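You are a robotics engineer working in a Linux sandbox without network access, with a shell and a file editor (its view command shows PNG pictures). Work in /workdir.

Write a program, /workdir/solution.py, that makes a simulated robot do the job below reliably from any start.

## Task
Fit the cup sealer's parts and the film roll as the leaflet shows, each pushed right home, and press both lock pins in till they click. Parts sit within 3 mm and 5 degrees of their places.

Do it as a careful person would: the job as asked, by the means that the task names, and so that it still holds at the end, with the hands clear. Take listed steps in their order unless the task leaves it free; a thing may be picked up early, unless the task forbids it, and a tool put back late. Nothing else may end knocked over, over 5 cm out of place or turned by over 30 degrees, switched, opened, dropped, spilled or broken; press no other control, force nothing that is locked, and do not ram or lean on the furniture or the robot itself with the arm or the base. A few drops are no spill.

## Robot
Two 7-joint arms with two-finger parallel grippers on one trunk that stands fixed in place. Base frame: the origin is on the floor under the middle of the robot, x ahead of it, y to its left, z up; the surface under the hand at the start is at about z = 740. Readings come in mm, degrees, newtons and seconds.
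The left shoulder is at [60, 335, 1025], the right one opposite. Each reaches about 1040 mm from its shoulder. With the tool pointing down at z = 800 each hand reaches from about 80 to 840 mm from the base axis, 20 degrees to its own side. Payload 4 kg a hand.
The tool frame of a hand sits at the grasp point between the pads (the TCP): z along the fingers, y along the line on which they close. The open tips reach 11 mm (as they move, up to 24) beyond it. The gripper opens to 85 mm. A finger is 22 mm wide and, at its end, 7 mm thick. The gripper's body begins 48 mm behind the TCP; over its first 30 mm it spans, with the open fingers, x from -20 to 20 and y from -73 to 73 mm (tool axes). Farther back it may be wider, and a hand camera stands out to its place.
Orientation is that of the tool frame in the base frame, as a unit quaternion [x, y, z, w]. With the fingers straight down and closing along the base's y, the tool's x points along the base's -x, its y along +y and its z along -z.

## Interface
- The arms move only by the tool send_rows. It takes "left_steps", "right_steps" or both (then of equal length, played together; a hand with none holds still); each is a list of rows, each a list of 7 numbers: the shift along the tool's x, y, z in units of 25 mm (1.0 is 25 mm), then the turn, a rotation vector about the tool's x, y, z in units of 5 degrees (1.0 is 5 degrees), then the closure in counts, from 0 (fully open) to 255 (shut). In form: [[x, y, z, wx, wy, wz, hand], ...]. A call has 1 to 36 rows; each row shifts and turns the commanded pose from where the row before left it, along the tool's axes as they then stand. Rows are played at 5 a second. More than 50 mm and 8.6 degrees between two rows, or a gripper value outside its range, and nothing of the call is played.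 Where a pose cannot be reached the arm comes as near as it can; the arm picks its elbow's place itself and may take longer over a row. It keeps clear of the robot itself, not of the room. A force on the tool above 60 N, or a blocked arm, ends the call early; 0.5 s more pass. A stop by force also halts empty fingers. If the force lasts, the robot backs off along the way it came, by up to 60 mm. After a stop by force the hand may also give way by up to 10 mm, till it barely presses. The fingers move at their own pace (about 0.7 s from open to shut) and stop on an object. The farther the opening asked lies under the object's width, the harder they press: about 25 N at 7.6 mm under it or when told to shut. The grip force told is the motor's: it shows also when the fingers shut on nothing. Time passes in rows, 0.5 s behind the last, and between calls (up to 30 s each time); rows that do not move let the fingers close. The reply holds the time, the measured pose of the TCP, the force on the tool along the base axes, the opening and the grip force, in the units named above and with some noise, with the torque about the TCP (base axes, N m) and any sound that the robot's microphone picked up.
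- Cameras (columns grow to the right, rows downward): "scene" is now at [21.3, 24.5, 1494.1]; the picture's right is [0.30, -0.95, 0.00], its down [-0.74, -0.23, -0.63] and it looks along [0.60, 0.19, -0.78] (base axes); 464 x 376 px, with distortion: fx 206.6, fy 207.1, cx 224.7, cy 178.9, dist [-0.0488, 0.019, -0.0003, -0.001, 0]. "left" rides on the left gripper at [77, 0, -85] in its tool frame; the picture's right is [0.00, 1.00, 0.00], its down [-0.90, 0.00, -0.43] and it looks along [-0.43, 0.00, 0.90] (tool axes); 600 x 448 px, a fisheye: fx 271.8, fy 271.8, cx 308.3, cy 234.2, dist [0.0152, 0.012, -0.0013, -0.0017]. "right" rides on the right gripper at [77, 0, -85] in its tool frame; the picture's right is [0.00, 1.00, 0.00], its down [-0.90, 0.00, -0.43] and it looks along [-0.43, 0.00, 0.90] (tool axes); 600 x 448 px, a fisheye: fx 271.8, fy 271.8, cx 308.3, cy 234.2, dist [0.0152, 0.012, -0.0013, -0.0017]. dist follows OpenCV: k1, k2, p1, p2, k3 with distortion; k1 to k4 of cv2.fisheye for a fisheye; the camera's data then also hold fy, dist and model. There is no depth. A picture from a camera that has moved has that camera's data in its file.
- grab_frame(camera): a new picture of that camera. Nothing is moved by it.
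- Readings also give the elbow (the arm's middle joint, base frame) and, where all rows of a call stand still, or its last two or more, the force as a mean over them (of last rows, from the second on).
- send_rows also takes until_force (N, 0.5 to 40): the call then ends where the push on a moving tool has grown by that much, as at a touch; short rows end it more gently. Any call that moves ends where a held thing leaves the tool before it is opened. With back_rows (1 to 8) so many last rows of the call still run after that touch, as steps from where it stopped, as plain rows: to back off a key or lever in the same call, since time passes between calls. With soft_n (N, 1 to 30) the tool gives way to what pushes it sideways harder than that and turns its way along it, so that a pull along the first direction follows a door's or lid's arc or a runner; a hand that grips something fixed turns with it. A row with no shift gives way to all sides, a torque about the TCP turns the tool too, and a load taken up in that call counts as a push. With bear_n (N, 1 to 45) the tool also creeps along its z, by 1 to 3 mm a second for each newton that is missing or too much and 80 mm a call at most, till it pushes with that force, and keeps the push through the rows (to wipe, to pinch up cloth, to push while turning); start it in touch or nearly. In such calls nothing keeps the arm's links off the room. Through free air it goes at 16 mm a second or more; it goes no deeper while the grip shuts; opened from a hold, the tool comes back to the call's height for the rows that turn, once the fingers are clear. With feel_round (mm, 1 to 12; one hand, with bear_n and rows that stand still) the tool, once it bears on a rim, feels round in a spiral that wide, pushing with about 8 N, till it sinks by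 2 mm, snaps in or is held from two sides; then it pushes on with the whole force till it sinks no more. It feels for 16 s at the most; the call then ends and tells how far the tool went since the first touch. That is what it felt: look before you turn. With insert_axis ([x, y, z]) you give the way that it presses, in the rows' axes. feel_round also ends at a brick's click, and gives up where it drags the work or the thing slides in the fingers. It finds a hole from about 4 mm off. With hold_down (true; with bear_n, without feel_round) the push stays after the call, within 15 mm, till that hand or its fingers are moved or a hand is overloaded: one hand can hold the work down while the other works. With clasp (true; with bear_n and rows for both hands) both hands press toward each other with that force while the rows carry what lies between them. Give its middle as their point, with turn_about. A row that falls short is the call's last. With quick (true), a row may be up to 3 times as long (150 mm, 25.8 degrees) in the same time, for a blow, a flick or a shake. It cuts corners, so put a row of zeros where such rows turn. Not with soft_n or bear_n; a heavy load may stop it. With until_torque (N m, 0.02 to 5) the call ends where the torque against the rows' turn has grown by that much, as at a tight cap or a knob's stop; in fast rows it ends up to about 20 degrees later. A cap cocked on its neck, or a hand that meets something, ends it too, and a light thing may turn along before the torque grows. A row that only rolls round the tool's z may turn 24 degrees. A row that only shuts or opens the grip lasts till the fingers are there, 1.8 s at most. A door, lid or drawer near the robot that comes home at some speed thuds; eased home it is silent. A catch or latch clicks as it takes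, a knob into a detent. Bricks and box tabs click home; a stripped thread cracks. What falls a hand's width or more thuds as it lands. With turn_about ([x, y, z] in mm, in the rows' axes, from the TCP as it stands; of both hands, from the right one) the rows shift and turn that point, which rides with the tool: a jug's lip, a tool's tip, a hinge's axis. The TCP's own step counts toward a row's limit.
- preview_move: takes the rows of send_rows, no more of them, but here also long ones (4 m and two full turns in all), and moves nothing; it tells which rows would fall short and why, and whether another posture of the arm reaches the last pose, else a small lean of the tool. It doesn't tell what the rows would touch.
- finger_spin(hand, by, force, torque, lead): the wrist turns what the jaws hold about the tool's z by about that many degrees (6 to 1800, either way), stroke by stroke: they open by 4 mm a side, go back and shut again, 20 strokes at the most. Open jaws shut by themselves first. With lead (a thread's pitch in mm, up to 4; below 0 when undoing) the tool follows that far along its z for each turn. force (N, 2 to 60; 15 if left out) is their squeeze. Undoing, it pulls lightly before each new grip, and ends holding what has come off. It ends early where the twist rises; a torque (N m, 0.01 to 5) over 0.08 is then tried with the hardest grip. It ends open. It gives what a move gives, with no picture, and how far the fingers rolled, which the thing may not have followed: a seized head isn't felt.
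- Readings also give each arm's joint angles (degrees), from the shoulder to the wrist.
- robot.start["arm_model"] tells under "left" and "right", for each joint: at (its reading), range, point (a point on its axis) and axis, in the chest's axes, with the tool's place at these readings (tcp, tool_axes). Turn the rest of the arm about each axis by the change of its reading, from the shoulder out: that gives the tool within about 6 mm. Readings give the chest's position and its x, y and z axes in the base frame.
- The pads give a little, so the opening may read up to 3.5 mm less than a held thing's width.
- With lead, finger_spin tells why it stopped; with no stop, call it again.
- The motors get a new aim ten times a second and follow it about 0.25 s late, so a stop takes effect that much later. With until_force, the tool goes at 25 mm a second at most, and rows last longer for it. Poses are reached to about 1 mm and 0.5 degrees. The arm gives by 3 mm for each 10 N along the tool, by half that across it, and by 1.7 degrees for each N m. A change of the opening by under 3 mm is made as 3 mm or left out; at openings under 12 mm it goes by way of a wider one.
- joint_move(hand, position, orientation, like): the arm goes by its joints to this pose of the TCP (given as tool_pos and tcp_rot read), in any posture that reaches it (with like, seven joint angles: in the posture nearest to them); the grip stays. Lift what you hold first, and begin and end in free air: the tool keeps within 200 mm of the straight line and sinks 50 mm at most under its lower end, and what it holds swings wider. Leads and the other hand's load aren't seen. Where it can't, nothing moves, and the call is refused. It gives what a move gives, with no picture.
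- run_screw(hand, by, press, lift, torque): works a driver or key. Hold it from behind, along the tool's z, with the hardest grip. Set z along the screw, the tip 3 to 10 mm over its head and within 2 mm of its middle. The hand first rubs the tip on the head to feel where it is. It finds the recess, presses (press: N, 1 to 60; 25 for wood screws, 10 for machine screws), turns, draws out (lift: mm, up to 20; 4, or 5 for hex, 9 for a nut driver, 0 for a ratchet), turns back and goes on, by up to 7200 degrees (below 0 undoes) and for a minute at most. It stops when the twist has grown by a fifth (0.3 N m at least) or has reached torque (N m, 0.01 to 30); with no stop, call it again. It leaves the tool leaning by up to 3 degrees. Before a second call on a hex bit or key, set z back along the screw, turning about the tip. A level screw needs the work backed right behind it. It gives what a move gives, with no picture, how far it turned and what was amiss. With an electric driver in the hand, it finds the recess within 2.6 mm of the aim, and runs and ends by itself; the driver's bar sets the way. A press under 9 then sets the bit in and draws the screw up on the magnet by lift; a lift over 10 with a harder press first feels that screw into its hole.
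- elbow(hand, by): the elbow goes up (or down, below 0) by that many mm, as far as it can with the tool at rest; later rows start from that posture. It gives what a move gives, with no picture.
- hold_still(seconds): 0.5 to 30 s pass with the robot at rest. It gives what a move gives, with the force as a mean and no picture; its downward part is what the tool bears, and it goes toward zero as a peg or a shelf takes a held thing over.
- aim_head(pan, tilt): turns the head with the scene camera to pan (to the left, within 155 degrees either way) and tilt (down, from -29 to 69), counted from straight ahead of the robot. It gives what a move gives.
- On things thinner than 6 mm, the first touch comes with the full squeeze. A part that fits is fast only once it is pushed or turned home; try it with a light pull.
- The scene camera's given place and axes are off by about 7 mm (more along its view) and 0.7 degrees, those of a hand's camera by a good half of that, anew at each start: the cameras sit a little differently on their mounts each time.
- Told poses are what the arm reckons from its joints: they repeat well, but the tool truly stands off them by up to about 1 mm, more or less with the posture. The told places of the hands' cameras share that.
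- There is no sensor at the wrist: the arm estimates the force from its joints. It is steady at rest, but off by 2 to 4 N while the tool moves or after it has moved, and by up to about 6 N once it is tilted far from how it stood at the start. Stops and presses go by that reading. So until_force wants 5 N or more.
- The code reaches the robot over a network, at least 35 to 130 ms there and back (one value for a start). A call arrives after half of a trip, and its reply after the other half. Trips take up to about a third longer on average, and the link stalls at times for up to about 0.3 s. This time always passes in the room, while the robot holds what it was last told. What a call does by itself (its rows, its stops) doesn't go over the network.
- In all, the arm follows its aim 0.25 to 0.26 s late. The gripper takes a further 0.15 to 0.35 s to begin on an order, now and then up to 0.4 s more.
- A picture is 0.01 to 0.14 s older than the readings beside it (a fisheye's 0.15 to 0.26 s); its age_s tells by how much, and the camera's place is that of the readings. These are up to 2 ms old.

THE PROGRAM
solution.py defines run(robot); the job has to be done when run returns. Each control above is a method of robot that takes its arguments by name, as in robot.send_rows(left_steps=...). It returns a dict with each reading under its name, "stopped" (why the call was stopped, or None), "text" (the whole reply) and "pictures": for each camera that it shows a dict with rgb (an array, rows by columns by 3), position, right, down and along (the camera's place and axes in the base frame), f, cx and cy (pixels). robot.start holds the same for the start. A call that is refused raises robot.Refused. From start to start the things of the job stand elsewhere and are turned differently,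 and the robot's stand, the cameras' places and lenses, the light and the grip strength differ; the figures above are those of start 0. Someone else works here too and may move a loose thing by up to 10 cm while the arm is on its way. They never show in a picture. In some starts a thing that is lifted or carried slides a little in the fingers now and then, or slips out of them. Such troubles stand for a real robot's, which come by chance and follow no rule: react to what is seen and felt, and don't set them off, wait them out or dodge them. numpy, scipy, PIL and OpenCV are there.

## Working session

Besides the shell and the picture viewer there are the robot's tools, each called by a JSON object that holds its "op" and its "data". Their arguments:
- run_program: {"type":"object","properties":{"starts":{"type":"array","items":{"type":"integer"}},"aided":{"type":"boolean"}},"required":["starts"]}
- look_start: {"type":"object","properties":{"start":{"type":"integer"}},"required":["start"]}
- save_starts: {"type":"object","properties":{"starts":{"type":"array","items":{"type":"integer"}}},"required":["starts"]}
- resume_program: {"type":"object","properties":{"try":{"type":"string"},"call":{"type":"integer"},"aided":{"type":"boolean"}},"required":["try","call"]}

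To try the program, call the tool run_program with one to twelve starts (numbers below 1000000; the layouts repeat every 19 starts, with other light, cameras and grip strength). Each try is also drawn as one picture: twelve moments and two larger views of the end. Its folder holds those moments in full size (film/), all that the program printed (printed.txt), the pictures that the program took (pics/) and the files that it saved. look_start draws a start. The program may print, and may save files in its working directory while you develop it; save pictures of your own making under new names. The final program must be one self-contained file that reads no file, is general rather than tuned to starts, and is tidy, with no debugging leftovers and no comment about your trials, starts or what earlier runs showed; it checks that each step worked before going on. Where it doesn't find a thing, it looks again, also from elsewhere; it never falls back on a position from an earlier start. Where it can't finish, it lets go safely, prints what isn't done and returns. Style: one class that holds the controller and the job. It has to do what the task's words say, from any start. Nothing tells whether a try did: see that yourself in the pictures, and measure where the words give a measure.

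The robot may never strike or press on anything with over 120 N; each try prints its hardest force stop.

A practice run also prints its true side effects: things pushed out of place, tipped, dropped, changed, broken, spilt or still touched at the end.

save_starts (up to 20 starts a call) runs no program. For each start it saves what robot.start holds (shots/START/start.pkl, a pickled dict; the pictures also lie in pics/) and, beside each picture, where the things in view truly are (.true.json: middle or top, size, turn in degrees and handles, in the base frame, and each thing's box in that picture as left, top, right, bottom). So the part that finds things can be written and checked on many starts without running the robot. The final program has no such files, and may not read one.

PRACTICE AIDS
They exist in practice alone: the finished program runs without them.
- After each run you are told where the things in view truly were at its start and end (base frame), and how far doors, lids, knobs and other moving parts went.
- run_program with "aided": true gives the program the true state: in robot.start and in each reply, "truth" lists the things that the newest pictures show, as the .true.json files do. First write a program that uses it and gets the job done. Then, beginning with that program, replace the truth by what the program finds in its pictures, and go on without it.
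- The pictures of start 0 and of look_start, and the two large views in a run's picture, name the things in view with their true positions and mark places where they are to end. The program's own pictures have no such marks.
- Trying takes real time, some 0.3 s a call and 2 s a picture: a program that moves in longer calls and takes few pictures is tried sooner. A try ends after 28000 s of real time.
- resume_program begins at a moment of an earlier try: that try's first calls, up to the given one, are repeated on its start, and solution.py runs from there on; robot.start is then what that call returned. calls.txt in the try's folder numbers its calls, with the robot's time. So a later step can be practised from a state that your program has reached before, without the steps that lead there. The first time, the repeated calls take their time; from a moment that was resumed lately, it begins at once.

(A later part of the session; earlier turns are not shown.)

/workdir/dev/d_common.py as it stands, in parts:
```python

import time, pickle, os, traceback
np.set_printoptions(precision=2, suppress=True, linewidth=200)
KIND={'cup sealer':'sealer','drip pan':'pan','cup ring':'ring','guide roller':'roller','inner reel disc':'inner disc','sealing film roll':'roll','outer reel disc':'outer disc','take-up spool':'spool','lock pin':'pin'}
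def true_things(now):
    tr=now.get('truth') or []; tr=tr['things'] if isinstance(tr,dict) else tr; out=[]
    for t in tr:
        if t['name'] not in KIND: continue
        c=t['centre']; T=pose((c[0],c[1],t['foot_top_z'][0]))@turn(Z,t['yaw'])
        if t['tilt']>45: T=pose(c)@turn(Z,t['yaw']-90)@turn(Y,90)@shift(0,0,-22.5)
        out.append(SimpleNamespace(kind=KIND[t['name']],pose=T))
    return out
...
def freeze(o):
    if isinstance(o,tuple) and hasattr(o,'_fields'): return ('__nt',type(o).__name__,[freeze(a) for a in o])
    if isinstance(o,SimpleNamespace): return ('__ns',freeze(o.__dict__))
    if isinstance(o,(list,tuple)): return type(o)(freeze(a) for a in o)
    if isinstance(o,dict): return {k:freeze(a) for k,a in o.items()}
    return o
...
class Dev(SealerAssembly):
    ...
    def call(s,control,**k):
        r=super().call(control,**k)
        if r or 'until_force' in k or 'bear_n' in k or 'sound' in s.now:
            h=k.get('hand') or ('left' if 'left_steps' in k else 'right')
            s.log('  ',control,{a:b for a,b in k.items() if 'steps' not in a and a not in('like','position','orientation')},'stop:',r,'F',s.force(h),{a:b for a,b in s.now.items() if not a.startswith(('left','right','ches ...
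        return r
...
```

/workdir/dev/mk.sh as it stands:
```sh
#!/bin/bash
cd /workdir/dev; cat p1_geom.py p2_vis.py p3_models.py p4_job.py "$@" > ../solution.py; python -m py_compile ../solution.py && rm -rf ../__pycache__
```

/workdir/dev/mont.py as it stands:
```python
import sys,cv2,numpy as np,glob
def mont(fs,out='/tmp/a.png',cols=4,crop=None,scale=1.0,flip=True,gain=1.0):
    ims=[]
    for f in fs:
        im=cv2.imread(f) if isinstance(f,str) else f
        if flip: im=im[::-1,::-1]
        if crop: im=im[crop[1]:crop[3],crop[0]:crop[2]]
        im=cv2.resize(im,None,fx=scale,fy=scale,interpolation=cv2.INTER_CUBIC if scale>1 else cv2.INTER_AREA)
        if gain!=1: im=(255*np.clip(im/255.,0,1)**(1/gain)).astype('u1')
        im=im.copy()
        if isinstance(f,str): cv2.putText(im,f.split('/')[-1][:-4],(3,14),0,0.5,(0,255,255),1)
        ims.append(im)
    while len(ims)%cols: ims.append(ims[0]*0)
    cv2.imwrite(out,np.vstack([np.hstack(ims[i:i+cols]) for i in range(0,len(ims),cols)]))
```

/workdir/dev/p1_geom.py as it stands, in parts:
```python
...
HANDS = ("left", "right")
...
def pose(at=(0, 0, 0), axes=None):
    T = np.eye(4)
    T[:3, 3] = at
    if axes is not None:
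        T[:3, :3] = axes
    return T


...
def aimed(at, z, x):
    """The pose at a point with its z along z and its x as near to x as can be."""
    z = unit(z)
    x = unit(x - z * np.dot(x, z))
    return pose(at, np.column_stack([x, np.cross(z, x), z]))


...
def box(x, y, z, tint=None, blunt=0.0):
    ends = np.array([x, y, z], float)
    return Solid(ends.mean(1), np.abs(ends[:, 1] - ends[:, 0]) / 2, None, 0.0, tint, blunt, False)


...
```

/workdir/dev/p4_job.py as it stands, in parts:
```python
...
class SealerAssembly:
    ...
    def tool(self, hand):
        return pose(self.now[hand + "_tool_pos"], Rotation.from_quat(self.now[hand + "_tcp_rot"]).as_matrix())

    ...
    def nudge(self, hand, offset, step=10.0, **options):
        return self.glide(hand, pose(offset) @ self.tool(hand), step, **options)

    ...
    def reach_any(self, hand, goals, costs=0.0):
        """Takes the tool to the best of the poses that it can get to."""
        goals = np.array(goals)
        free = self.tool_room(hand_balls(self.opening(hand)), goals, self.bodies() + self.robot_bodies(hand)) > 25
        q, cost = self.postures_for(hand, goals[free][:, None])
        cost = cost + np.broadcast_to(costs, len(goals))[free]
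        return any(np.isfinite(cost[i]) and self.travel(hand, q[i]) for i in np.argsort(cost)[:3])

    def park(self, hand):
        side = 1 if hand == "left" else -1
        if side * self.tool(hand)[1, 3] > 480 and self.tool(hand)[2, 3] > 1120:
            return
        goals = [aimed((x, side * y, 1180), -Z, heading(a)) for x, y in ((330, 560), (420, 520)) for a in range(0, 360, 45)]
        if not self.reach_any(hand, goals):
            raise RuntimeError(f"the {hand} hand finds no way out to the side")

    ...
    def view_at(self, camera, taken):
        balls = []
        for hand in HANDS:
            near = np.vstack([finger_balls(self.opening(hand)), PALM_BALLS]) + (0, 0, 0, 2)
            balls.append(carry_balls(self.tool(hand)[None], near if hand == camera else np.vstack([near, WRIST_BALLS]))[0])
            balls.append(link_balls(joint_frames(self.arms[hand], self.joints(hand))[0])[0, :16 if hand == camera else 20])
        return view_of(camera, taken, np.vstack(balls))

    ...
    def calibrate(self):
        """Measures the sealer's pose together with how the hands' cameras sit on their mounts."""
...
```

View /tmp/a.png

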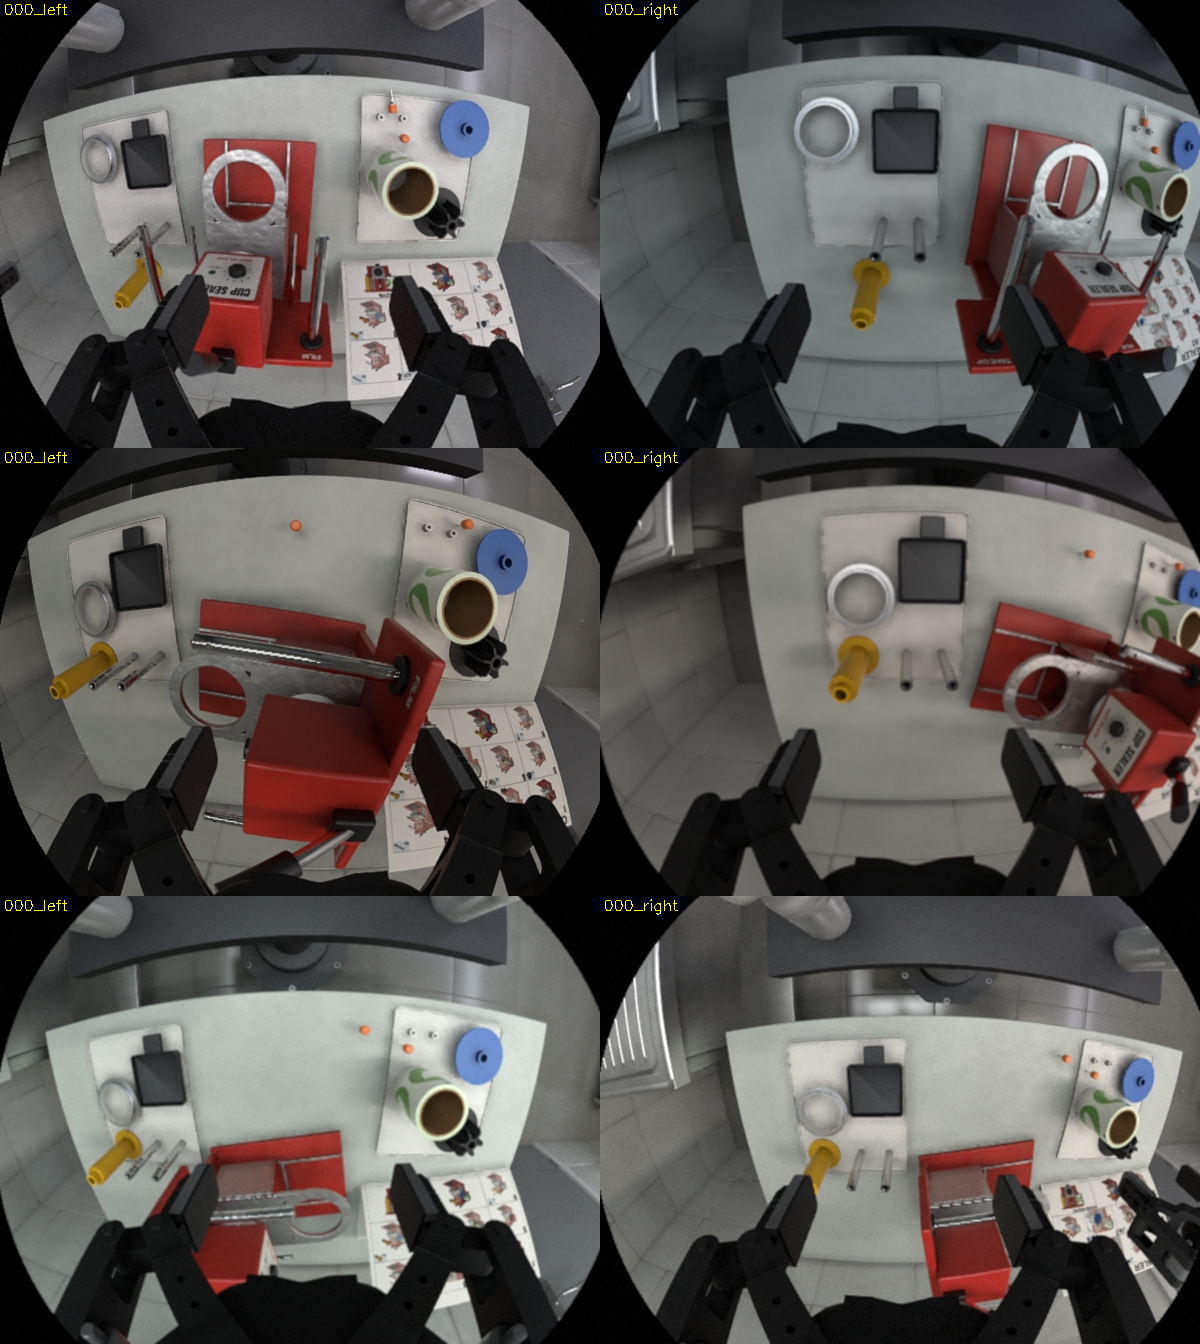

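```bash
cd /workdir; python - <<'E'
import json,glob
for s in range(19):
    seen={}
    for c in ['scene','left','right']:
        for t in json.load(open(f'shots/{s}/pics/000_{c}.true.json'))['things']:
            if t['name'] not in ('cup sealer','drip pan','cup ring','guide roller','inner reel disc','sealing film roll','outer reel disc','take-up spool','lock pin'): seen[t['name']]=(t['centre'],t['size'],t['yaw'],t['tilt'])
    print(s,seen)
E
grep -n -i "leaflet" runs/008_start2/printed.txt | head -3; tail -c 1500 runs/008_start2/calls.txt; grep -n -i -E "sound|click|thud" runs/008_start*/printed.txt | cut -c1-250 | head
```

```text
0 {}
1 {'right sealer tray': ([416.0, -305.0, 758.0], [250.0, 310.0, 36.0], -90.0, 0)}
2 {'left sealer tray': ([516.0, 425.0, 751.0], [250.0, 310.0, 22.0], -90.0, 0)}
3 {}
4 {}
5 {}
6 {'right sealer tray': ([566.0, -205.0, 758.0], [250.0, 310.0, 36.0], -90.0, 0)}
7 {'right sealer tray': ([416.0, -255.0, 758.0], [250.0, 310.0, 36.0], -90.0, 0), 'left sealer tray': ([416.0, 375.0, 751.0], [250.0, 310.0, 22.0], -90.0, 0)}
8 {'right sealer tray': ([416.0, -305.0, 758.0], [250.0, 310.0, 36.0], -90.0, 0)}
9 {'right sealer tray': ([416.0, -205.0, 758.0], [250.0, 310.0, 36.0], -90.0, 0)}
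10 {'right sealer tray': ([416.0, -255.0, 758.0], [250.0, 310.0, 36.0], -90.0, 0), 'left sealer tray': ([406.0, 383.0, 751.0], [250.0, 310.0, 22.0], -92.0, 0)}
11 {}
12 {}
13 {'right sealer tray': ([416.0, -255.0, 758.0], [250.0, 310.0, 36.0], -90.0, 0)}
14 {'left sealer tray': ([416.0, 425.0, 751.0], [250.0, 310.0, 22.0], -90.0, 0)}
15 {'left sealer tray': ([466.0, 325.0, 751.0], [250.0, 310.0, 22.0], -90.0, 0)}
16 {'right sealer tray': ([516.0, -255.0, 758.0], [250.0, 310.0, 36.0], -90.0, 0)}
17 {}
18 {}
 415.9 s send_rows
294 416.7 s send_rows
295 417.6 s send_rows
296 418.8 s send_rows
297 420.0 s send_rows
298 421.6 s send_rows
299 423.4 s send_rows
300 424.5 s hold_still
301 426.8 s joint_move
302 430.8 s joint_move
303 432.9 s joint_move
304 435.0 s joint_move
305 436.2 s hold_still
306 436.3 s grab_frame
307 437.7 s send_rows
308 438.5 s send_rows
309 439.3 s send_rows
310 440.4 s hold_still
311 440.5 s grab_frame
312 441.7 s send_rows
313 442.5 s send_rows
314 443.4 s send_rows
315 444.5 s hold_still
316 446.1 s send_rows
317 447.2 s hold_still
318 454.2 s send_rows
319 455.3 s hold_still
320 456.5 s send_rows
321 457.6 s hold_still
322 458.8 s hold_still
323 458.9 s grab_frame
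324 460.2 s send_rows
325 462.6 s send_rows
326 463.6 s send_rows
327 464.7 s hold_still
328 464.8 s grab_frame
329 467.2 s send_rows
330 468.6 s joint_move
331 472.2 s send_rows
332 473.1 s send_rows
333 473.9 s send_rows
334 475.0 s hold_still
335 482.0 s send_rows
336 483.1 s hold_still
337 490.9 s send_rows
338 492.3 s send_rows
339 493.4 s hold_still
340 494.6 s send_rows
341 495.7 s hold_still
342 495.9 s grab_frame
343 498.8 s send_rows
344 501.9 s joint_move
345 505.0 s joint_move
346 506.1 s hold_still
347 506.2 s grab_frame
348 508.1 s send_rows
349 508.9 s send_rows
350 509.8 s send_rows
351 510.9 s hold_still
352 511.0 s grab_frame
353 512.2 s send_rows
354 513.0 s send_rows
355 513.8 s send_rows
356 515.1 s send_rows
357 516.5 s send_rows
358 518.1 s send_rows
359 519.7 s send_rows
```

```bash
cd /workdir/dev; python - <<'E'
import re
s=open('d_common.py').read()
s=s.replace("import time, pickle, os, traceback\n","import time, pickle, os, traceback\n_LOG=open('log.txt','a',buffering=1)\n_print=print\ndef print(*a,**k): _print(*a,**k,file=_LOG)\n")
open('d_common.py','w').write(s)
E
cat > d2.py <<'E'
def run(robot):
    d=Dev(robot); DBG['on']=False
    out={'start':{k:v for k,v in robot.start.items() if k!='pictures'},'views':[d.view_at(c,robot.start['pictures'][c]) for c in ('left','right','scene')],'truth':[]}
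    th=true_things(d.now); out['tools']=[d.tool('left'),d.tool('right'),None]
    d.fixtures=[([box((200,1000),(-700,700),(740,1145))],pose())]
    for h in HANDS: d.nudge(h,Z*max(0,1215-d.tool(h)[2,3]),20)
    def shot(c):
        d.call('hold_still',seconds=0.5); r=robot.grab_frame(camera=c); out['views'].append(d.view_at(c,r['pictures'][c])); out['truth'].append(r.get('truth')); out['tools'].append(d.tool(c) if c!='scene' else None)
    for h,sd in zip(HANDS,(1,-1)):
        for x,y in ((560,380),(380,360)):
            ok=d.reach_any(h,[aimed((x,sd*y,1215),-Z,-X)]); print(h,x,ok,d.tool(h)[:3,3]); shot(h)
        d.park(h)
    shot('scene')
    d.sealer=[t.pose for t in th if t.kind=='sealer'][0]
    d.fixtures=[([box((200,1000),(-700,700),(740,895)),box((600,1000),(150,800),(740,1020))],pose())]
    def fm(views): out['cal']=views
    d.fit_mounts=fm
    d.calibrate()
    out['views']=[v._replace(rgb=v.rgb.astype('f2')) for v in out['views']]; out['cal']=[v._replace(rgb=v.rgb.astype('f2')) for v in out['cal']]
    pickle.dump(freeze(out),open('survey.pkl','wb')); _print(d.now['clock'],len(out['cal']))
E
./mk.sh d_common.py d2.py
```

```text
(no output)
```

{"op": "run_program", "data": {"starts": [0,1,2,3,4,5,6,7,8,9,10,11], "aided": true}}

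```text
start 0: the program crashed; ended at 26 s after 13 calls; force stops 0; side effects: none; picture: runs/009_start0/film.png
truly, at the start (base frame, mm): cup sealer middle [523.0, 112.0, 938.0], turned 176.0 degrees; drip pan middle [348.0, -143.0, 755.0], turned -90.0 degrees; cup ring middle [411.0, -263.0, 757.0], turned -90.0 degrees; guide roller middle [516.0, -120.0, 813.0], turned -90.0 degrees; guide roller middle [516.0, -185.0, 813.0], turned -90.0 degrees; inner reel disc middle [501.0, 480.0, 783.0], turned -90.0 degrees; sealing film roll middle [416.0, 360.0, 811.0], turned -90.0 degrees; outer reel disc middle [327.0, 512.0, 767.0], turned -165.0 degrees; take-up spool middle [622.0, -218.0, 816.0], turned -135.0 degrees; lock pin middle [268.0, 407.0, 768.0], turned -75.0 degrees; lock pin middle [272.0, 257.0, 762.0], turned -148.0 degrees
truly, at the end (base frame, mm): cup sealer middle [523.0, 112.0, 938.0], turned 176.0 degrees; drip pan middle [348.0, -143.0, 755.0], turned -90.0 degrees; cup ring middle [411.0, -263.0, 757.0], turned -90.0 degrees; guide roller middle [516.0, -120.0, 813.0], turned -90.0 degrees; guide roller middle [516.0, -185.0, 813.0], turned -90.0 degrees; inner reel disc middle [501.0, 480.0, 783.0], turned -90.0 degrees; sealing film roll middle [416.0, 360.0, 811.0], turned -90.0 degrees; outer reel disc middle [327.0, 512.0, 767.0], turned -165.0 degrees; take-up spool middle [622.0, -218.0, 816.0], turned -135.0 degrees; lock pin middle [268.0, 407.0, 768.0], turned -75.0 degrees; lock pin middle [272.0, 257.0, 762.0], turned -148.0 degrees
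Traceback (most recent call last):
  File "solution.py", line 1241, in run
    d.park(h)
    ~~~~~~^^^
  File "solution.py", line 916, in park
    raise RuntimeError(f"the {hand} hand finds no way out to the side")
RuntimeError: the left hand finds no way out to the side

start 1: the program crashed; ended at 24 s after 11 calls; force stops 0; side effects: none; picture: runs/009_start1/film.png
truly, at the start (base frame, mm): cup sealer middle [477.0, -2.0, 938.0], turned -94.0 degrees; drip pan middle [348.0, -243.0, 755.0], turned -90.0 degrees; cup ring middle [344.0, -379.0, 757.0], turned -79.0 degrees; guide roller middle [516.0, -220.0, 813.0], turned -90.0 degrees; guide roller middle [516.0, -285.0, 813.0], turned -90.0 degrees; inner reel disc middle [485.0, 384.0, 783.0], turned -89.0 degrees; sealing film roll middle [402.0, 263.0, 811.0], turned -89.0 degrees; outer reel disc middle [297.0, 408.0, 767.0], turned 118.0 degrees; take-up spool middle [641.0, -315.0, 816.0], turned 75.0 degrees; lock pin middle [328.0, 276.0, 768.0], turned 172.0 degrees; lock pin middle [260.0, 257.0, 754.0], turned 97.0 degrees; right sealer tray middle [416.0, -305.0, 758.0], turned -90.0 degrees
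truly, at the end (base frame, mm): cup sealer middle [477.0, -2.0, 938.0], turned -94.0 degrees; drip pan middle [348.0, -243.0, 755.0], turned -90.0 degrees; cup ring middle [344.0, -379.0, 757.0], turned -79.0 degrees; guide roller middle [516.0, -220.0, 813.0], turned -90.0 degrees; guide roller middle [516.0, -285.0, 813.0], turned -90.0 degrees; inner reel disc middle [485.0, 384.0, 783.0], turned -89.0 degrees; sealing film roll middle [402.0, 263.0, 811.0], turned -89.0 degrees; outer reel disc middle [297.0, 408.0, 767.0], turned 118.0 degrees; take-up spool middle [641.0, -315.0, 816.0], turned 75.0 degrees; lock pin middle [328.0, 276.0, 768.0], turned 172.0 degrees; lock pin middle [260.0, 257.0, 754.0], turned 97.0 degrees
Traceback (most recent call last):
  File "solution.py", line 1241, in run
    d.park(h)
    ~~~~~~^^^
  File "solution.py", line 916, in park
    raise RuntimeError(f"the {hand} hand finds no way out to the side")
RuntimeError: the left hand finds no way out to the side

start 2: the program crashed; ended at 24 s after 11 calls; force stops 0; side effects: none; picture: runs/009_start2/film.png
truly, at the start (base frame, mm): cup sealer middle [582.0, 89.0, 938.0], turned -90.0 degrees; drip pan middle [448.0, -143.0, 755.0], turned -90.0 degrees; cup ring middle [511.0, -263.0, 757.0], turned -90.0 degrees; guide roller middle [616.0, -120.0, 813.0], turned -90.0 degrees; guide roller middle [616.0, -185.0, 813.0], turned -90.0 degrees; inner reel disc middle [601.0, 480.0, 783.0], turned -90.0 degrees; sealing film roll middle [516.0, 360.0, 811.0], turned -90.0 degrees; outer reel disc middle [431.0, 480.0, 767.0], turned -90.0 degrees; take-up spool middle [621.0, -275.0, 822.0], turned -90.0 degrees; lock pin middle [349.0,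 391.0, 762.0], turned 16.0 degrees; lock pin middle [397.0, 372.0, 768.0], turned 14.0 degrees; left sealer tray middle [516.0, 425.0, 751.0], turned -90.0 degrees
truly, at the end (base frame, mm): cup sealer middle [582.0, 89.0, 938.0], turned -90.0 degrees; drip pan middle [448.0, -143.0, 755.0], turned -90.0 degrees; cup ring middle [511.0, -263.0, 757.0], turned -90.0 degrees; guide roller middle [616.0, -120.0, 813.0], turned -90.0 degrees; guide roller middle [616.0, -185.0, 813.0], turned -90.0 degrees; inner reel disc middle [601.0, 480.0, 783.0], turned -90.0 degrees; sealing film roll middle [516.0, 360.0, 811.0], turned -90.0 degrees; outer reel disc middle [431.0, 480.0, 767.0], turned -90.0 degrees; take-up spool middle [621.0, -275.0, 822.0], turned -90.0 degrees; lock pin middle [349.0, 391.0, 762.0], turned 16.0 degrees; lock pin middle [397.0, 372.0, 768.0], turned 14.0 degrees
Traceback (most recent call last):
  File "solution.py", line 1241, in run
    d.park(h)
    ~~~~~~^^^
  File "solution.py", line 916, in park
    raise RuntimeError(f"the {hand} hand finds no way out to the side")
RuntimeError: the left hand finds no way out to the side

start 3: the program crashed; ended at 23 s after 11 calls; force stops 0; side effects: none; picture: runs/009_start3/film.png
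truly, at the start (base frame, mm): cup sealer middle [533.0, 66.0, 938.0], turned -89.0 degrees; drip pan middle [398.0, -193.0, 755.0], turned -90.0 degrees; cup ring middle [461.0, -313.0, 757.0], turned -90.0 degrees; guide roller middle [566.0, -170.0, 813.0], turned -90.0 degrees; guide roller middle [566.0, -235.0, 813.0], turned -90.0 degrees; inner reel disc middle [551.0, 430.0, 783.0], turned -90.0 degrees; sealing film roll middle [466.0, 310.0, 811.0], turned -90.0 degrees; outer reel disc middle [403.0, 459.0, 767.0], turned 169.0 degrees; take-up spool middle [571.0, -325.0, 822.0], turned -90.0 degrees; lock pin middle [277.0, 327.0, 762.0], turned 137.0 degrees; lock pin middle [358.0, 155.0, 762.0], turned -111.0 degrees
truly, at the end (base frame, mm): cup sealer middle [533.0, 66.0, 938.0], turned -89.0 degrees; drip pan middle [398.0, -193.0, 755.0], turned -90.0 degrees; cup ring middle [461.0, -313.0, 757.0], turned -90.0 degrees; guide roller middle [566.0, -170.0, 813.0], turned -90.0 degrees; guide roller middle [566.0, -235.0, 813.0], turned -90.0 degrees; inner reel disc middle [551.0, 430.0, 783.0], turned -90.0 degrees; sealing film roll middle [466.0, 310.0, 811.0], turned -90.0 degrees; outer reel disc middle [403.0, 459.0, 767.0], turned 169.0 degrees; take-up spool middle [571.0, -325.0, 822.0], turned -90.0 degrees; lock pin middle [277.0, 327.0, 762.0], turned 137.0 degrees; lock pin middle [358.0, 155.0, 762.0], turned -111.0 degrees
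Traceback (most recent call last):
  File "solution.py", line 1241, in run
    d.park(h)
    ~~~~~~^^^
  File "solution.py", line 916, in park
    raise RuntimeError(f"the {hand} hand finds no way out to the side")
RuntimeError: the left hand finds no way out to the side

start 4: the program crashed; ended at 23 s after 11 calls; force stops 0; side effects: none; picture: runs/009_start4/film.png
truly, at the start (base frame, mm): cup sealer middle [536.0, 62.0, 938.0], turned -90.0 degrees; drip pan middle [398.0, -193.0, 755.0], turned -90.0 degrees; cup ring middle [461.0, -313.0, 757.0], turned -90.0 degrees; guide roller middle [566.0, -170.0, 813.0], turned -90.0 degrees; guide roller middle [566.0, -235.0, 813.0], turned -90.0 degrees; inner reel disc middle [551.0, 430.0, 783.0], turned -90.0 degrees; sealing film roll middle [466.0, 310.0, 811.0], turned -90.0 degrees; outer reel disc middle [399.0, 450.0, 767.0], turned -99.0 degrees; take-up spool middle [722.0, -350.0, 816.0], turned 28.0 degrees; lock pin middle [297.0, 331.0, 762.0], turned 142.0 degrees; lock pin middle [325.0, 184.0, 762.0], turned 174.0 degrees
truly, at the end (base frame, mm): cup sealer middle [536.0, 62.0, 938.0], turned -90.0 degrees; drip pan middle [398.0, -193.0, 755.0], turned -90.0 degrees; cup ring middle [461.0, -313.0, 757.0], turned -90.0 degrees; guide roller middle [566.0, -170.0, 813.0], turned -90.0 degrees; guide roller middle [566.0, -235.0, 813.0], turned -90.0 degrees; inner reel disc middle [551.0, 430.0, 783.0], turned -90.0 degrees; sealing film roll middle [466.0, 310.0, 811.0], turned -90.0 degrees; outer reel disc middle [399.0, 450.0, 767.0], turned -99.0 degrees; take-up spool middle [722.0, -350.0, 816.0], turned 28.0 degrees; lock pin middle [297.0,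 331.0, 762.0], turned 142.0 degrees; lock pin middle [325.0, 184.0, 762.0], turned 174.0 degrees
Traceback (most recent call last):
  File "solution.py", line 1241, in run
    d.park(h)
    ~~~~~~^^^
  File "solution.py", line 916, in park
    raise RuntimeError(f"the {hand} hand finds no way out to the side")
RuntimeError: the left hand finds no way out to the side

start 5: the program crashed; ended at 23 s after 11 calls; force stops 0; side effects: none; picture: runs/009_start5/film.png
truly, at the start (base frame, mm): cup sealer middle [478.0, 54.0, 938.0], turned -88.0 degrees; drip pan middle [348.0, -193.0, 755.0], turned -90.0 degrees; cup ring middle [411.0, -313.0, 757.0], turned -90.0 degrees; guide roller middle [516.0, -170.0, 813.0], turned -90.0 degrees; guide roller middle [516.0, -235.0, 813.0], turned -90.0 degrees; inner reel disc middle [501.0, 430.0, 783.0], turned -90.0 degrees; sealing film roll middle [416.0, 310.0, 811.0], turned -90.0 degrees; outer reel disc middle [331.0, 430.0, 767.0], turned -90.0 degrees; take-up spool middle [618.0, -253.0, 816.0], turned -26.0 degrees; lock pin middle [351.0, 236.0, 762.0], turned 118.0 degrees; lock pin middle [254.0, 220.0, 762.0], turned 154.0 degrees
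truly, at the end (base frame, mm): cup sealer middle [478.0, 54.0, 938.0], turned -88.0 degrees; drip pan middle [348.0, -193.0, 755.0], turned -90.0 degrees; cup ring middle [411.0, -313.0, 757.0], turned -90.0 degrees; guide roller middle [516.0, -170.0, 813.0], turned -90.0 degrees; guide roller middle [516.0, -235.0, 813.0], turned -90.0 degrees; inner reel disc middle [501.0, 430.0, 783.0], turned -90.0 degrees; sealing film roll middle [416.0, 310.0, 811.0], turned -90.0 degrees; outer reel disc middle [331.0, 430.0, 767.0], turned -90.0 degrees; take-up spool middle [618.0, -253.0, 816.0], turned -26.0 degrees; lock pin middle [351.0, 236.0, 762.0], turned 118.0 degrees; lock pin middle [254.0, 220.0, 762.0], turned 154.0 degrees
Traceback (most recent call last):
  File "solution.py", line 1241, in run
    d.park(h)
    ~~~~~~^^^
  File "solution.py", line 916, in park
    raise RuntimeError(f"the {hand} hand finds no way out to the side")
RuntimeError: the left hand finds no way out to the side

start 6: the program crashed; ended at 24 s after 11 calls; force stops 0; side effects: none; picture: runs/009_start6/film.png
truly, at the start (base frame, mm): cup sealer middle [682.0, 108.0, 938.0], turned -89.0 degrees; drip pan middle [498.0, -143.0, 755.0], turned -90.0 degrees; cup ring middle [561.0, -263.0, 757.0], turned -90.0 degrees; guide roller middle [666.0, -120.0, 813.0], turned -90.0 degrees; guide roller middle [666.0, -185.0, 813.0], turned -90.0 degrees; inner reel disc middle [642.0, 484.0, 783.0], turned -88.0 degrees; sealing film roll middle [561.0, 361.0, 811.0], turned -88.0 degrees; outer reel disc middle [440.0, 515.0, 767.0], turned -117.0 degrees; take-up spool middle [614.0, -390.0, 816.0], turned -172.0 degrees; lock pin middle [485.0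, 352.0, 768.0], turned 18.0 degrees; lock pin middle [416.0, 313.0, 768.0], turned -55.0 degrees; right sealer tray middle [566.0, -205.0, 758.0], turned -90.0 degrees
truly, at the end (base frame, mm): cup sealer middle [682.0, 108.0, 938.0], turned -89.0 degrees; drip pan middle [498.0, -143.0, 755.0], turned -90.0 degrees; cup ring middle [561.0, -263.0, 757.0], turned -90.0 degrees; guide roller middle [666.0, -120.0, 813.0], turned -90.0 degrees; guide roller middle [666.0, -185.0, 813.0], turned -90.0 degrees; inner reel disc middle [642.0, 484.0, 783.0], turned -88.0 degrees; sealing film roll middle [561.0, 361.0, 811.0], turned -88.0 degrees; outer reel disc middle [440.0, 515.0, 767.0], turned -117.0 degrees; take-up spool middle [614.0, -390.0, 816.0], turned -172.0 degrees; lock pin middle [485.0, 352.0, 768.0], turned 18.0 degrees; lock pin middle [416.0, 313.0, 768.0], turned -55.0 degrees
Traceback (most recent call last):
  File "solution.py", line 1241, in run
    d.park(h)
    ~~~~~~^^^
  File "solution.py", line 916, in park
    raise RuntimeError(f"the {hand} hand finds no way out to the side")
RuntimeError: the left hand finds no way out to the side

start 7: the program crashed; ended at 24 s after 11 calls; force stops 0; side effects: none; picture: runs/009_start7/film.png
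truly, at the start (base frame, mm): cup sealer middle [481.0, 49.0, 938.0], turned -93.0 degrees; drip pan middle [348.0, -193.0, 755.0], turned -90.0 degrees; cup ring middle [411.0, -313.0, 757.0], turned -90.0 degrees; guide roller middle [516.0, -170.0, 813.0], turned -90.0 degrees; guide roller middle [516.0, -235.0, 813.0], turned -90.0 degrees; inner reel disc middle [501.0, 430.0, 783.0], turned -90.0 degrees; sealing film roll middle [416.0, 310.0, 811.0], turned -90.0 degrees; outer reel disc middle [309.0, 448.0, 767.0], turned 173.0 degrees; take-up spool middle [542.0, -427.0, 816.0], turned 166.0 degrees; lock pin middle [249.0, 258.0, 762.0], turned -152.0 degrees; lock pin middle [246.0, 186.0, 762.0], turned -18.0 degrees; right sealer tray middle [416.0, -255.0, 758.0], turned -90.0 degrees; left sealer tray middle [416.0, 375.0, 751.0], turned -90.0 degrees
truly, at the end (base frame, mm): cup sealer middle [481.0, 49.0, 938.0], turned -93.0 degrees; drip pan middle [348.0, -193.0, 755.0], turned -90.0 degrees; cup ring middle [411.0, -313.0, 757.0], turned -90.0 degrees; guide roller middle [516.0, -170.0, 813.0], turned -90.0 degrees; guide roller middle [516.0, -235.0, 813.0], turned -90.0 degrees; inner reel disc middle [501.0, 430.0, 783.0], turned -90.0 degrees; sealing film roll middle [416.0, 310.0, 811.0], turned -90.0 degrees; outer reel disc middle [309.0, 448.0, 767.0], turned 173.0 degrees; take-up spool middle [542.0, -427.0, 816.0], turned 166.0 degrees; lock pin middle [249.0, 258.0, 762.0], turned -152.0 degrees; lock pin middle [246.0, 186.0, 762.0], turned -18.0 degrees
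Traceback (most recent call last):
  File "solution.py", line 1241, in run
    d.park(h)
    ~~~~~~^^^
  File "solution.py", line 916, in park
    raise RuntimeError(f"the {hand} hand finds no way out to the side")
RuntimeError: the left hand finds no way out to the side

start 8: the program crashed; ended at 22 s after 11 calls; force stops 0; side effects: none; picture: runs/009_start8/film.png
truly, at the start (base frame, mm): cup sealer middle [474.0, -4.0, 938.0], turned -91.0 degrees; drip pan middle [354.0, -245.0, 755.0], turned 93.0 degrees; cup ring middle [400.0, -379.0, 757.0], turned 87.0 degrees; guide roller middle [516.0, -220.0, 813.0], turned -90.0 degrees; guide roller middle [516.0, -285.0, 813.0], turned -90.0 degrees; inner reel disc middle [501.0, 380.0, 783.0], turned -90.0 degrees; sealing film roll middle [416.0, 260.0, 811.0], turned -90.0 degrees; outer reel disc middle [319.0, 416.0, 767.0], turned 83.0 degrees; take-up spool middle [521.0, -375.0, 822.0], turned -90.0 degrees; lock pin middle [273.0, 305.0, 768.0], turned -30.0 degrees; lock pin middle [280.0, 35.0, 762.0], turned -175.0 degrees; right sealer tray middle [416.0, -305.0, 758.0], turned -90.0 degrees
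truly, at the end (base frame, mm): cup sealer middle [474.0, -4.0, 938.0], turned -91.0 degrees; drip pan middle [354.0, -245.0, 755.0], turned 93.0 degrees; cup ring middle [400.0, -379.0, 757.0], turned 87.0 degrees; guide roller middle [516.0, -220.0, 813.0], turned -90.0 degrees; guide roller middle [516.0, -285.0, 813.0], turned -90.0 degrees; inner reel disc middle [501.0, 380.0, 783.0], turned -90.0 degrees; sealing film roll middle [416.0, 260.0, 811.0], turned -90.0 degrees; outer reel disc middle [319.0, 416.0, 767.0], turned 83.0 degrees; take-up spool middle [521.0, -375.0, 822.0], turned -90.0 degrees; lock pin middle [273.0, 305.0, 768.0], turned -30.0 degrees; lock pin middle [280.0, 35.0, 762.0], turned -175.0 degrees
Traceback (most recent call last):
  File "solution.py", line 1241, in run
    d.park(h)
    ~~~~~~^^^
  File "solution.py", line 916, in park
    raise RuntimeError(f"the {hand} hand finds no way out to the side")
RuntimeError: the left hand finds no way out to the side

start 9: the program crashed; ended at 28 s after 13 calls; force stops 0; side effects: none; picture: runs/009_start9/film.png
truly, at the start (base frame, mm): cup sealer middle [547.0, 100.0, 938.0], turned -10.0 degrees; drip pan middle [348.0, -143.0, 755.0], turned -90.0 degrees; cup ring middle [411.0, -263.0, 757.0], turned -90.0 degrees; guide roller middle [516.0, -120.0, 813.0], turned -90.0 degrees; guide roller middle [516.0, -185.0, 813.0], turned -90.0 degrees; inner reel disc middle [496.0, 480.0, 783.0], turned -94.0 degrees; sealing film roll middle [403.0, 366.0, 811.0], turned -94.0 degrees; outer reel disc middle [327.0, 492.0, 767.0], turned -94.0 degrees; take-up spool middle [521.0, -275.0, 822.0], turned -90.0 degrees; lock pin middle [278.0,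 406.0, 768.0], turned 31.0 degrees; lock pin middle [307.0, 142.0, 762.0], turned -172.0 degrees; right sealer tray middle [416.0, -205.0, 758.0], turned -90.0 degrees
truly, at the end (base frame, mm): cup sealer middle [547.0, 100.0, 938.0], turned -10.0 degrees; drip pan middle [348.0, -143.0, 755.0], turned -90.0 degrees; cup ring middle [411.0, -263.0, 757.0], turned -90.0 degrees; guide roller middle [516.0, -120.0, 813.0], turned -90.0 degrees; guide roller middle [516.0, -185.0, 813.0], turned -90.0 degrees; inner reel disc middle [496.0, 480.0, 783.0], turned -94.0 degrees; sealing film roll middle [403.0, 366.0, 811.0], turned -94.0 degrees; outer reel disc middle [327.0, 492.0, 767.0], turned -94.0 degrees; take-up spool middle [521.0, -275.0, 822.0], turned -90.0 degrees; lock pin middle [278.0, 406.0, 768.0], turned 31.0 degrees; lock pin middle [307.0, 142.0, 762.0], turned -172.0 degrees
Traceback (most recent call last):
  File "solution.py", line 1241, in run
    d.park(h)
    ~~~~~~^^^
  File "solution.py", line 916, in park
    raise RuntimeError(f"the {hand} hand finds no way out to the side")
RuntimeError: the left hand finds no way out to the side

start 10: the program crashed; ended at 27 s after 13 calls; force stops 0; side effects: none; picture: runs/009_start10/film.png
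truly, at the start (base frame, mm): cup sealer middle [490.0, 50.0, 938.0], turned -91.0 degrees; drip pan middle [348.0, -193.0, 755.0], turned -90.0 degrees; cup ring middle [411.0, -313.0, 757.0], turned -90.0 degrees; guide roller middle [516.0, -170.0, 813.0], turned -90.0 degrees; guide roller middle [516.0, -235.0, 813.0], turned -90.0 degrees; inner reel disc middle [493.0, 435.0, 783.0], turned -92.0 degrees; sealing film roll middle [403.0, 319.0, 811.0], turned -92.0 degrees; outer reel disc middle [323.0, 442.0, 767.0], turned -92.0 degrees; take-up spool middle [521.0, -325.0, 822.0], turned -90.0 degrees; lock pin middle [261.0, 350.0, 768.0], turned 116.0 degrees; lock pin middle [330.0, 283.0, 768.0], turned 98.0 degrees; right sealer tray middle [416.0, -255.0, 758.0], turned -90.0 degrees; left sealer tray middle [406.0, 383.0, 751.0], turned -92.0 degrees
truly, at the end (base frame, mm): cup sealer middle [490.0, 50.0, 938.0], turned -91.0 degrees; drip pan middle [348.0, -193.0, 755.0], turned -90.0 degrees; cup ring middle [411.0, -313.0, 757.0], turned -90.0 degrees; guide roller middle [516.0, -170.0, 813.0], turned -90.0 degrees; guide roller middle [516.0, -235.0, 813.0], turned -90.0 degrees; inner reel disc middle [493.0, 435.0, 783.0], turned -92.0 degrees; sealing film roll middle [403.0, 319.0, 811.0], turned -92.0 degrees; outer reel disc middle [323.0, 442.0, 767.0], turned -92.0 degrees; take-up spool middle [521.0, -325.0, 822.0], turned -90.0 degrees; lock pin middle [261.0, 350.0, 768.0], turned 116.0 degrees; lock pin middle [330.0, 283.0, 768.0], turned 98.0 degrees
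Traceback (most recent call last):
  File "solution.py", line 1241, in run
    d.park(h)
    ~~~~~~^^^
  File "solution.py", line 916, in park
    raise RuntimeError(f"the {hand} hand finds no way out to the side")
RuntimeError: the left hand finds no way out to the side

start 11: the program crashed; ended at 23 s after 11 calls; force stops 0; side effects: none; picture: runs/009_start11/film.png
truly, at the start (base frame, mm): cup sealer middle [475.0, 101.0, 938.0], turned 1.0 degrees; drip pan middle [398.0, -143.0, 755.0], turned -90.0 degrees; cup ring middle [461.0, -263.0, 757.0], turned -90.0 degrees; guide roller middle [566.0, -120.0, 813.0], turned -90.0 degrees; guide roller middle [566.0, -185.0, 813.0], turned -90.0 degrees; inner reel disc middle [551.0, 480.0, 783.0], turned -90.0 degrees; sealing film roll middle [466.0, 360.0, 811.0], turned -90.0 degrees; outer reel disc middle [351.0, 519.0, 767.0], turned -60.0 degrees; take-up spool middle [768.0, -271.0, 816.0], turned 104.0 degrees; lock pin middle [395.0, 358.0, 768.0], turned -87.0 degrees; lock pin middle [294.0, 282.0, 762.0], turned -97.0 degrees
truly, at the end (base frame, mm): cup sealer middle [475.0, 101.0, 938.0], turned 1.0 degrees; drip pan middle [398.0, -143.0, 755.0], turned -90.0 degrees; cup ring middle [461.0, -263.0, 757.0], turned -90.0 degrees; guide roller middle [566.0, -120.0, 813.0], turned -90.0 degrees; guide roller middle [566.0, -185.0, 813.0], turned -90.0 degrees; inner reel disc middle [551.0, 480.0, 783.0], turned -90.0 degrees; sealing film roll middle [466.0, 360.0, 811.0], turned -90.0 degrees; outer reel disc middle [351.0, 519.0, 767.0], turned -60.0 degrees; take-up spool middle [768.0, -271.0, 816.0], turned 104.0 degrees; lock pin middle [395.0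, 358.0, 768.0], turned -87.0 degrees; lock pin middle [294.0, 282.0, 762.0], turned -97.0 degrees
Traceback (most recent call last):
  File "solution.py", line 1241, in run
    d.park(h)
    ~~~~~~^^^
  File "solution.py", line 916, in park
    raise RuntimeError(f"the {hand} hand finds no way out to the side")
RuntimeError: the left hand finds no way out to the side
```

```bash
ls /workdir/runs
```

```text
002_start1
003_start1
004_start1
005_start1
006_start5
007_start5
008_start2
008_start5
009_start0
009_start1
009_start10
009_start11
009_start2
009_start3
009_start4
009_start5
009_start6
009_start7
009_start8
009_start9
```

```bash
cd /workdir/dev; ls ../runs/009_start2/pics; cat ../runs/009_start2/pics/00*_left.json | head -c 900; python - <<'E'
from mont import mont
import glob
fs=[]
for s in (2,6,11): fs+=sorted(glob.glob(f'/workdir/runs/009_start{s}/pics/*_left.png'))[-2:]
mont(fs,cols=2,flip=True)
E
```

```text
000_left.json
000_left.png
000_right.json
000_right.png
000_scene.json
000_scene.png
004_left.json
004_left.png
014_left.json
014_left.png
{"position": [321.2, 232.5, 1197.1], "right": [-0.0008, 1.0, -0.0008], "down": [0.9027, 0.0011, 0.4303], "along": [0.4303, -0.0004, -0.9027], "f": 271.8, "cx": 308.3, "cy": 234.2, "fy": 271.8, "dist": [0.0152, 0.012, -0.0013, -0.0017], "model": "fisheye", "age_s": 0.22}{"position": [321.1, 232.2, 1300.2], "right": [-0.0012, 1.0, -0.0007], "down": [0.9027, 0.0014, 0.4303], "along": [0.4303, -0.0001, -0.9027], "f": 271.8, "cx": 308.3, "cy": 234.2, "fy": 271.8, "dist": [0.0152, 0.012, -0.0013, -0.0017], "model": "fisheye", "age_s": 0.213}
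```

View /tmp/a.png

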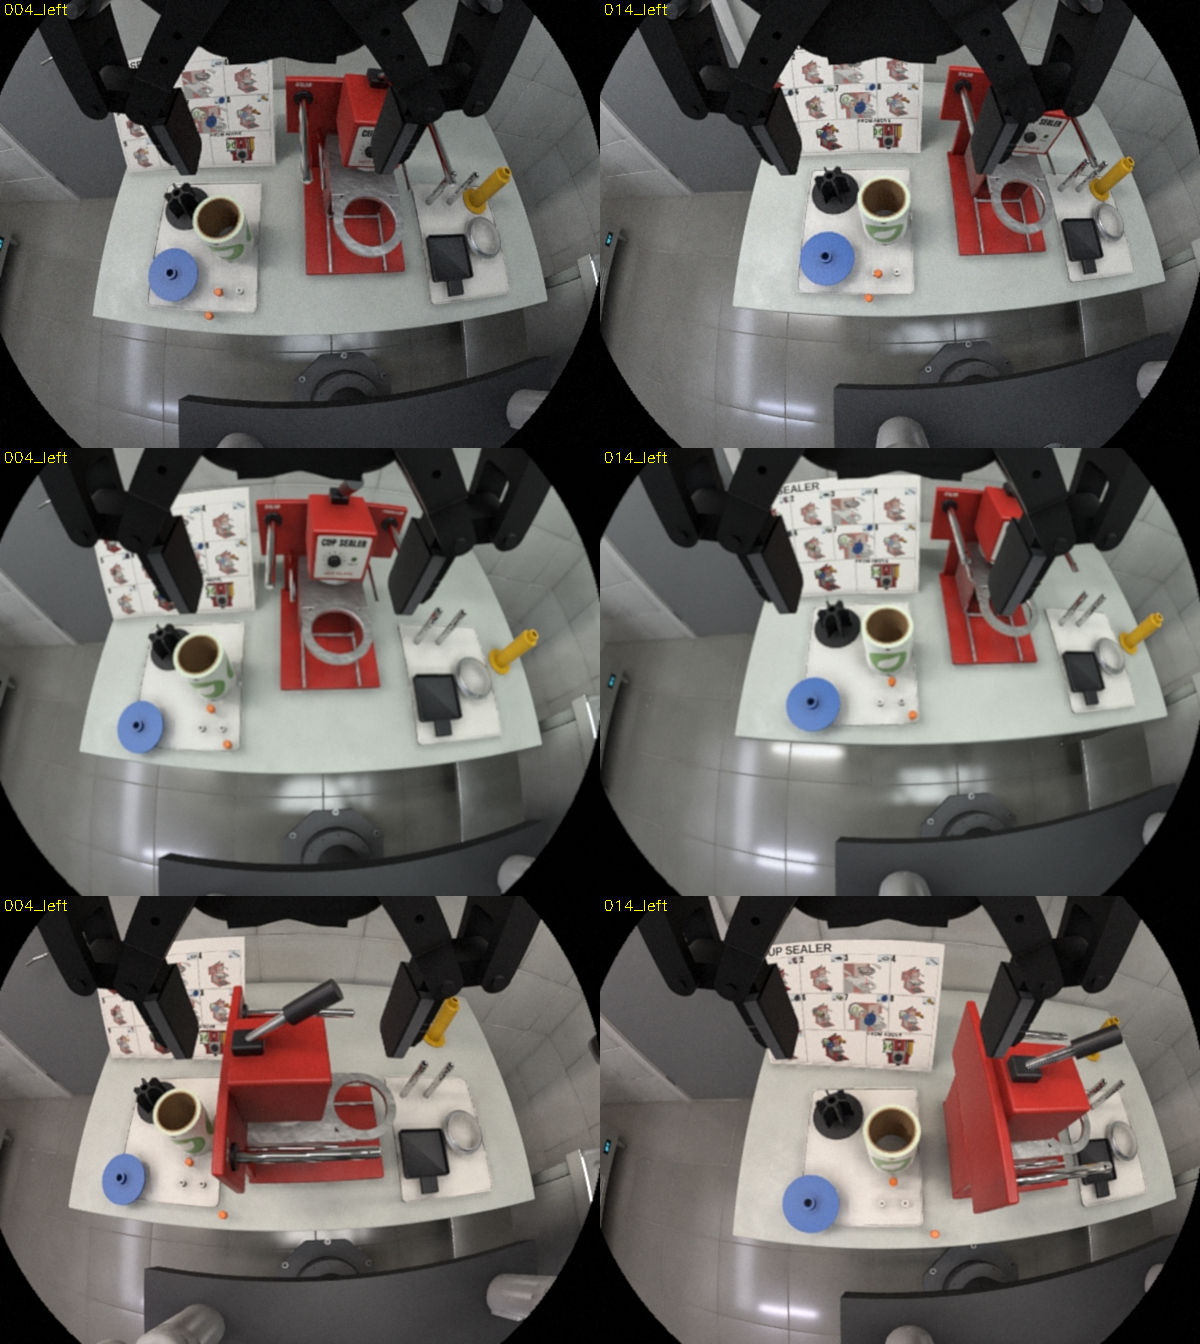

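```bash
cd /workdir/dev; ls ../runs/008_start2/pics ../runs/008_start5/pics | tr '\n' ' ' | sed 's/[0-9]*_[a-z]*.json//g'; python - <<'E'
from mont import mont
import glob
mont([glob.glob(f'/workdir/runs/008_start{s}/pics/{n}_*.png')[0] for s,n in ((2,240),(2,245),(2,259),(2,264))],cols=2,flip=False,gain=1.6)
E
```

```text
../runs/008_start2/pics:  000_left.png  000_right.png  000_scene.png  013_left.png  017_left.png  023_left.png  034_right.png  039_right.png  046_right.png  055_right.png  061_right.png  075_right.png  080_right.png  086_right.png  092_right.png  106_right.png  114_right.png  120_right.png  125_right.png  139_right.png  144_right.png  150_right.png  163_right.png  170_right.png  175_right.png  181_right.png  197_right.png  202_right.png  215_right.png  220_right.png  226_right.png  231_right.png  245_right.png  250_right.png  263_right.png  268_right.png  277_left.png  282_left.png  298_left.png  303_left.png  317_left.png  322_left.png  328_left.png  333_left.png  348_left.png  353_left.png  366_left.png  371_left.png  386_left.png  391_left.png  397_left.png  ../runs/008_start5/pics:  000_left.png  000_right.png  000_scene.png  012_left.png  017_left.png  024_left.png  032_right.png  041_right.png  050_right.png  061_left.png  064_left.png  077_left.png  081_left.png  086_left.png  092_left.png  106_left.png  114_left.png  121_right.png  127_right.png  140_right.png  146_right.png  151_right.png  165_right.png  171_right.png  177_right.png  182_right.png  197_right.png  202_right.png  215_right.png  221_right.png  228_right.png  233_right.png  247_right.png  253_right.png  266_right.png  271_right.png  279_left.png  284_left.png  298_left.png  303_left.png  317_left.png  323_left.png  328_left.png  333_left.png  347_left.png  352_left.png  365_left.png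  370_left.png  388_left.png  394_left.png  400_left.png  413_left.png  418_left.png  429_left.png  434_left.png  439_left.png  444_left.png  459_left.png  464_left.png  473_left.png  478_left.png  483_left.png  488_left.png  502_left.png  507_left.png Traceback (most recent call last):
  File "<stdin>", line 3, in <module>
IndexError: list index out of range
```

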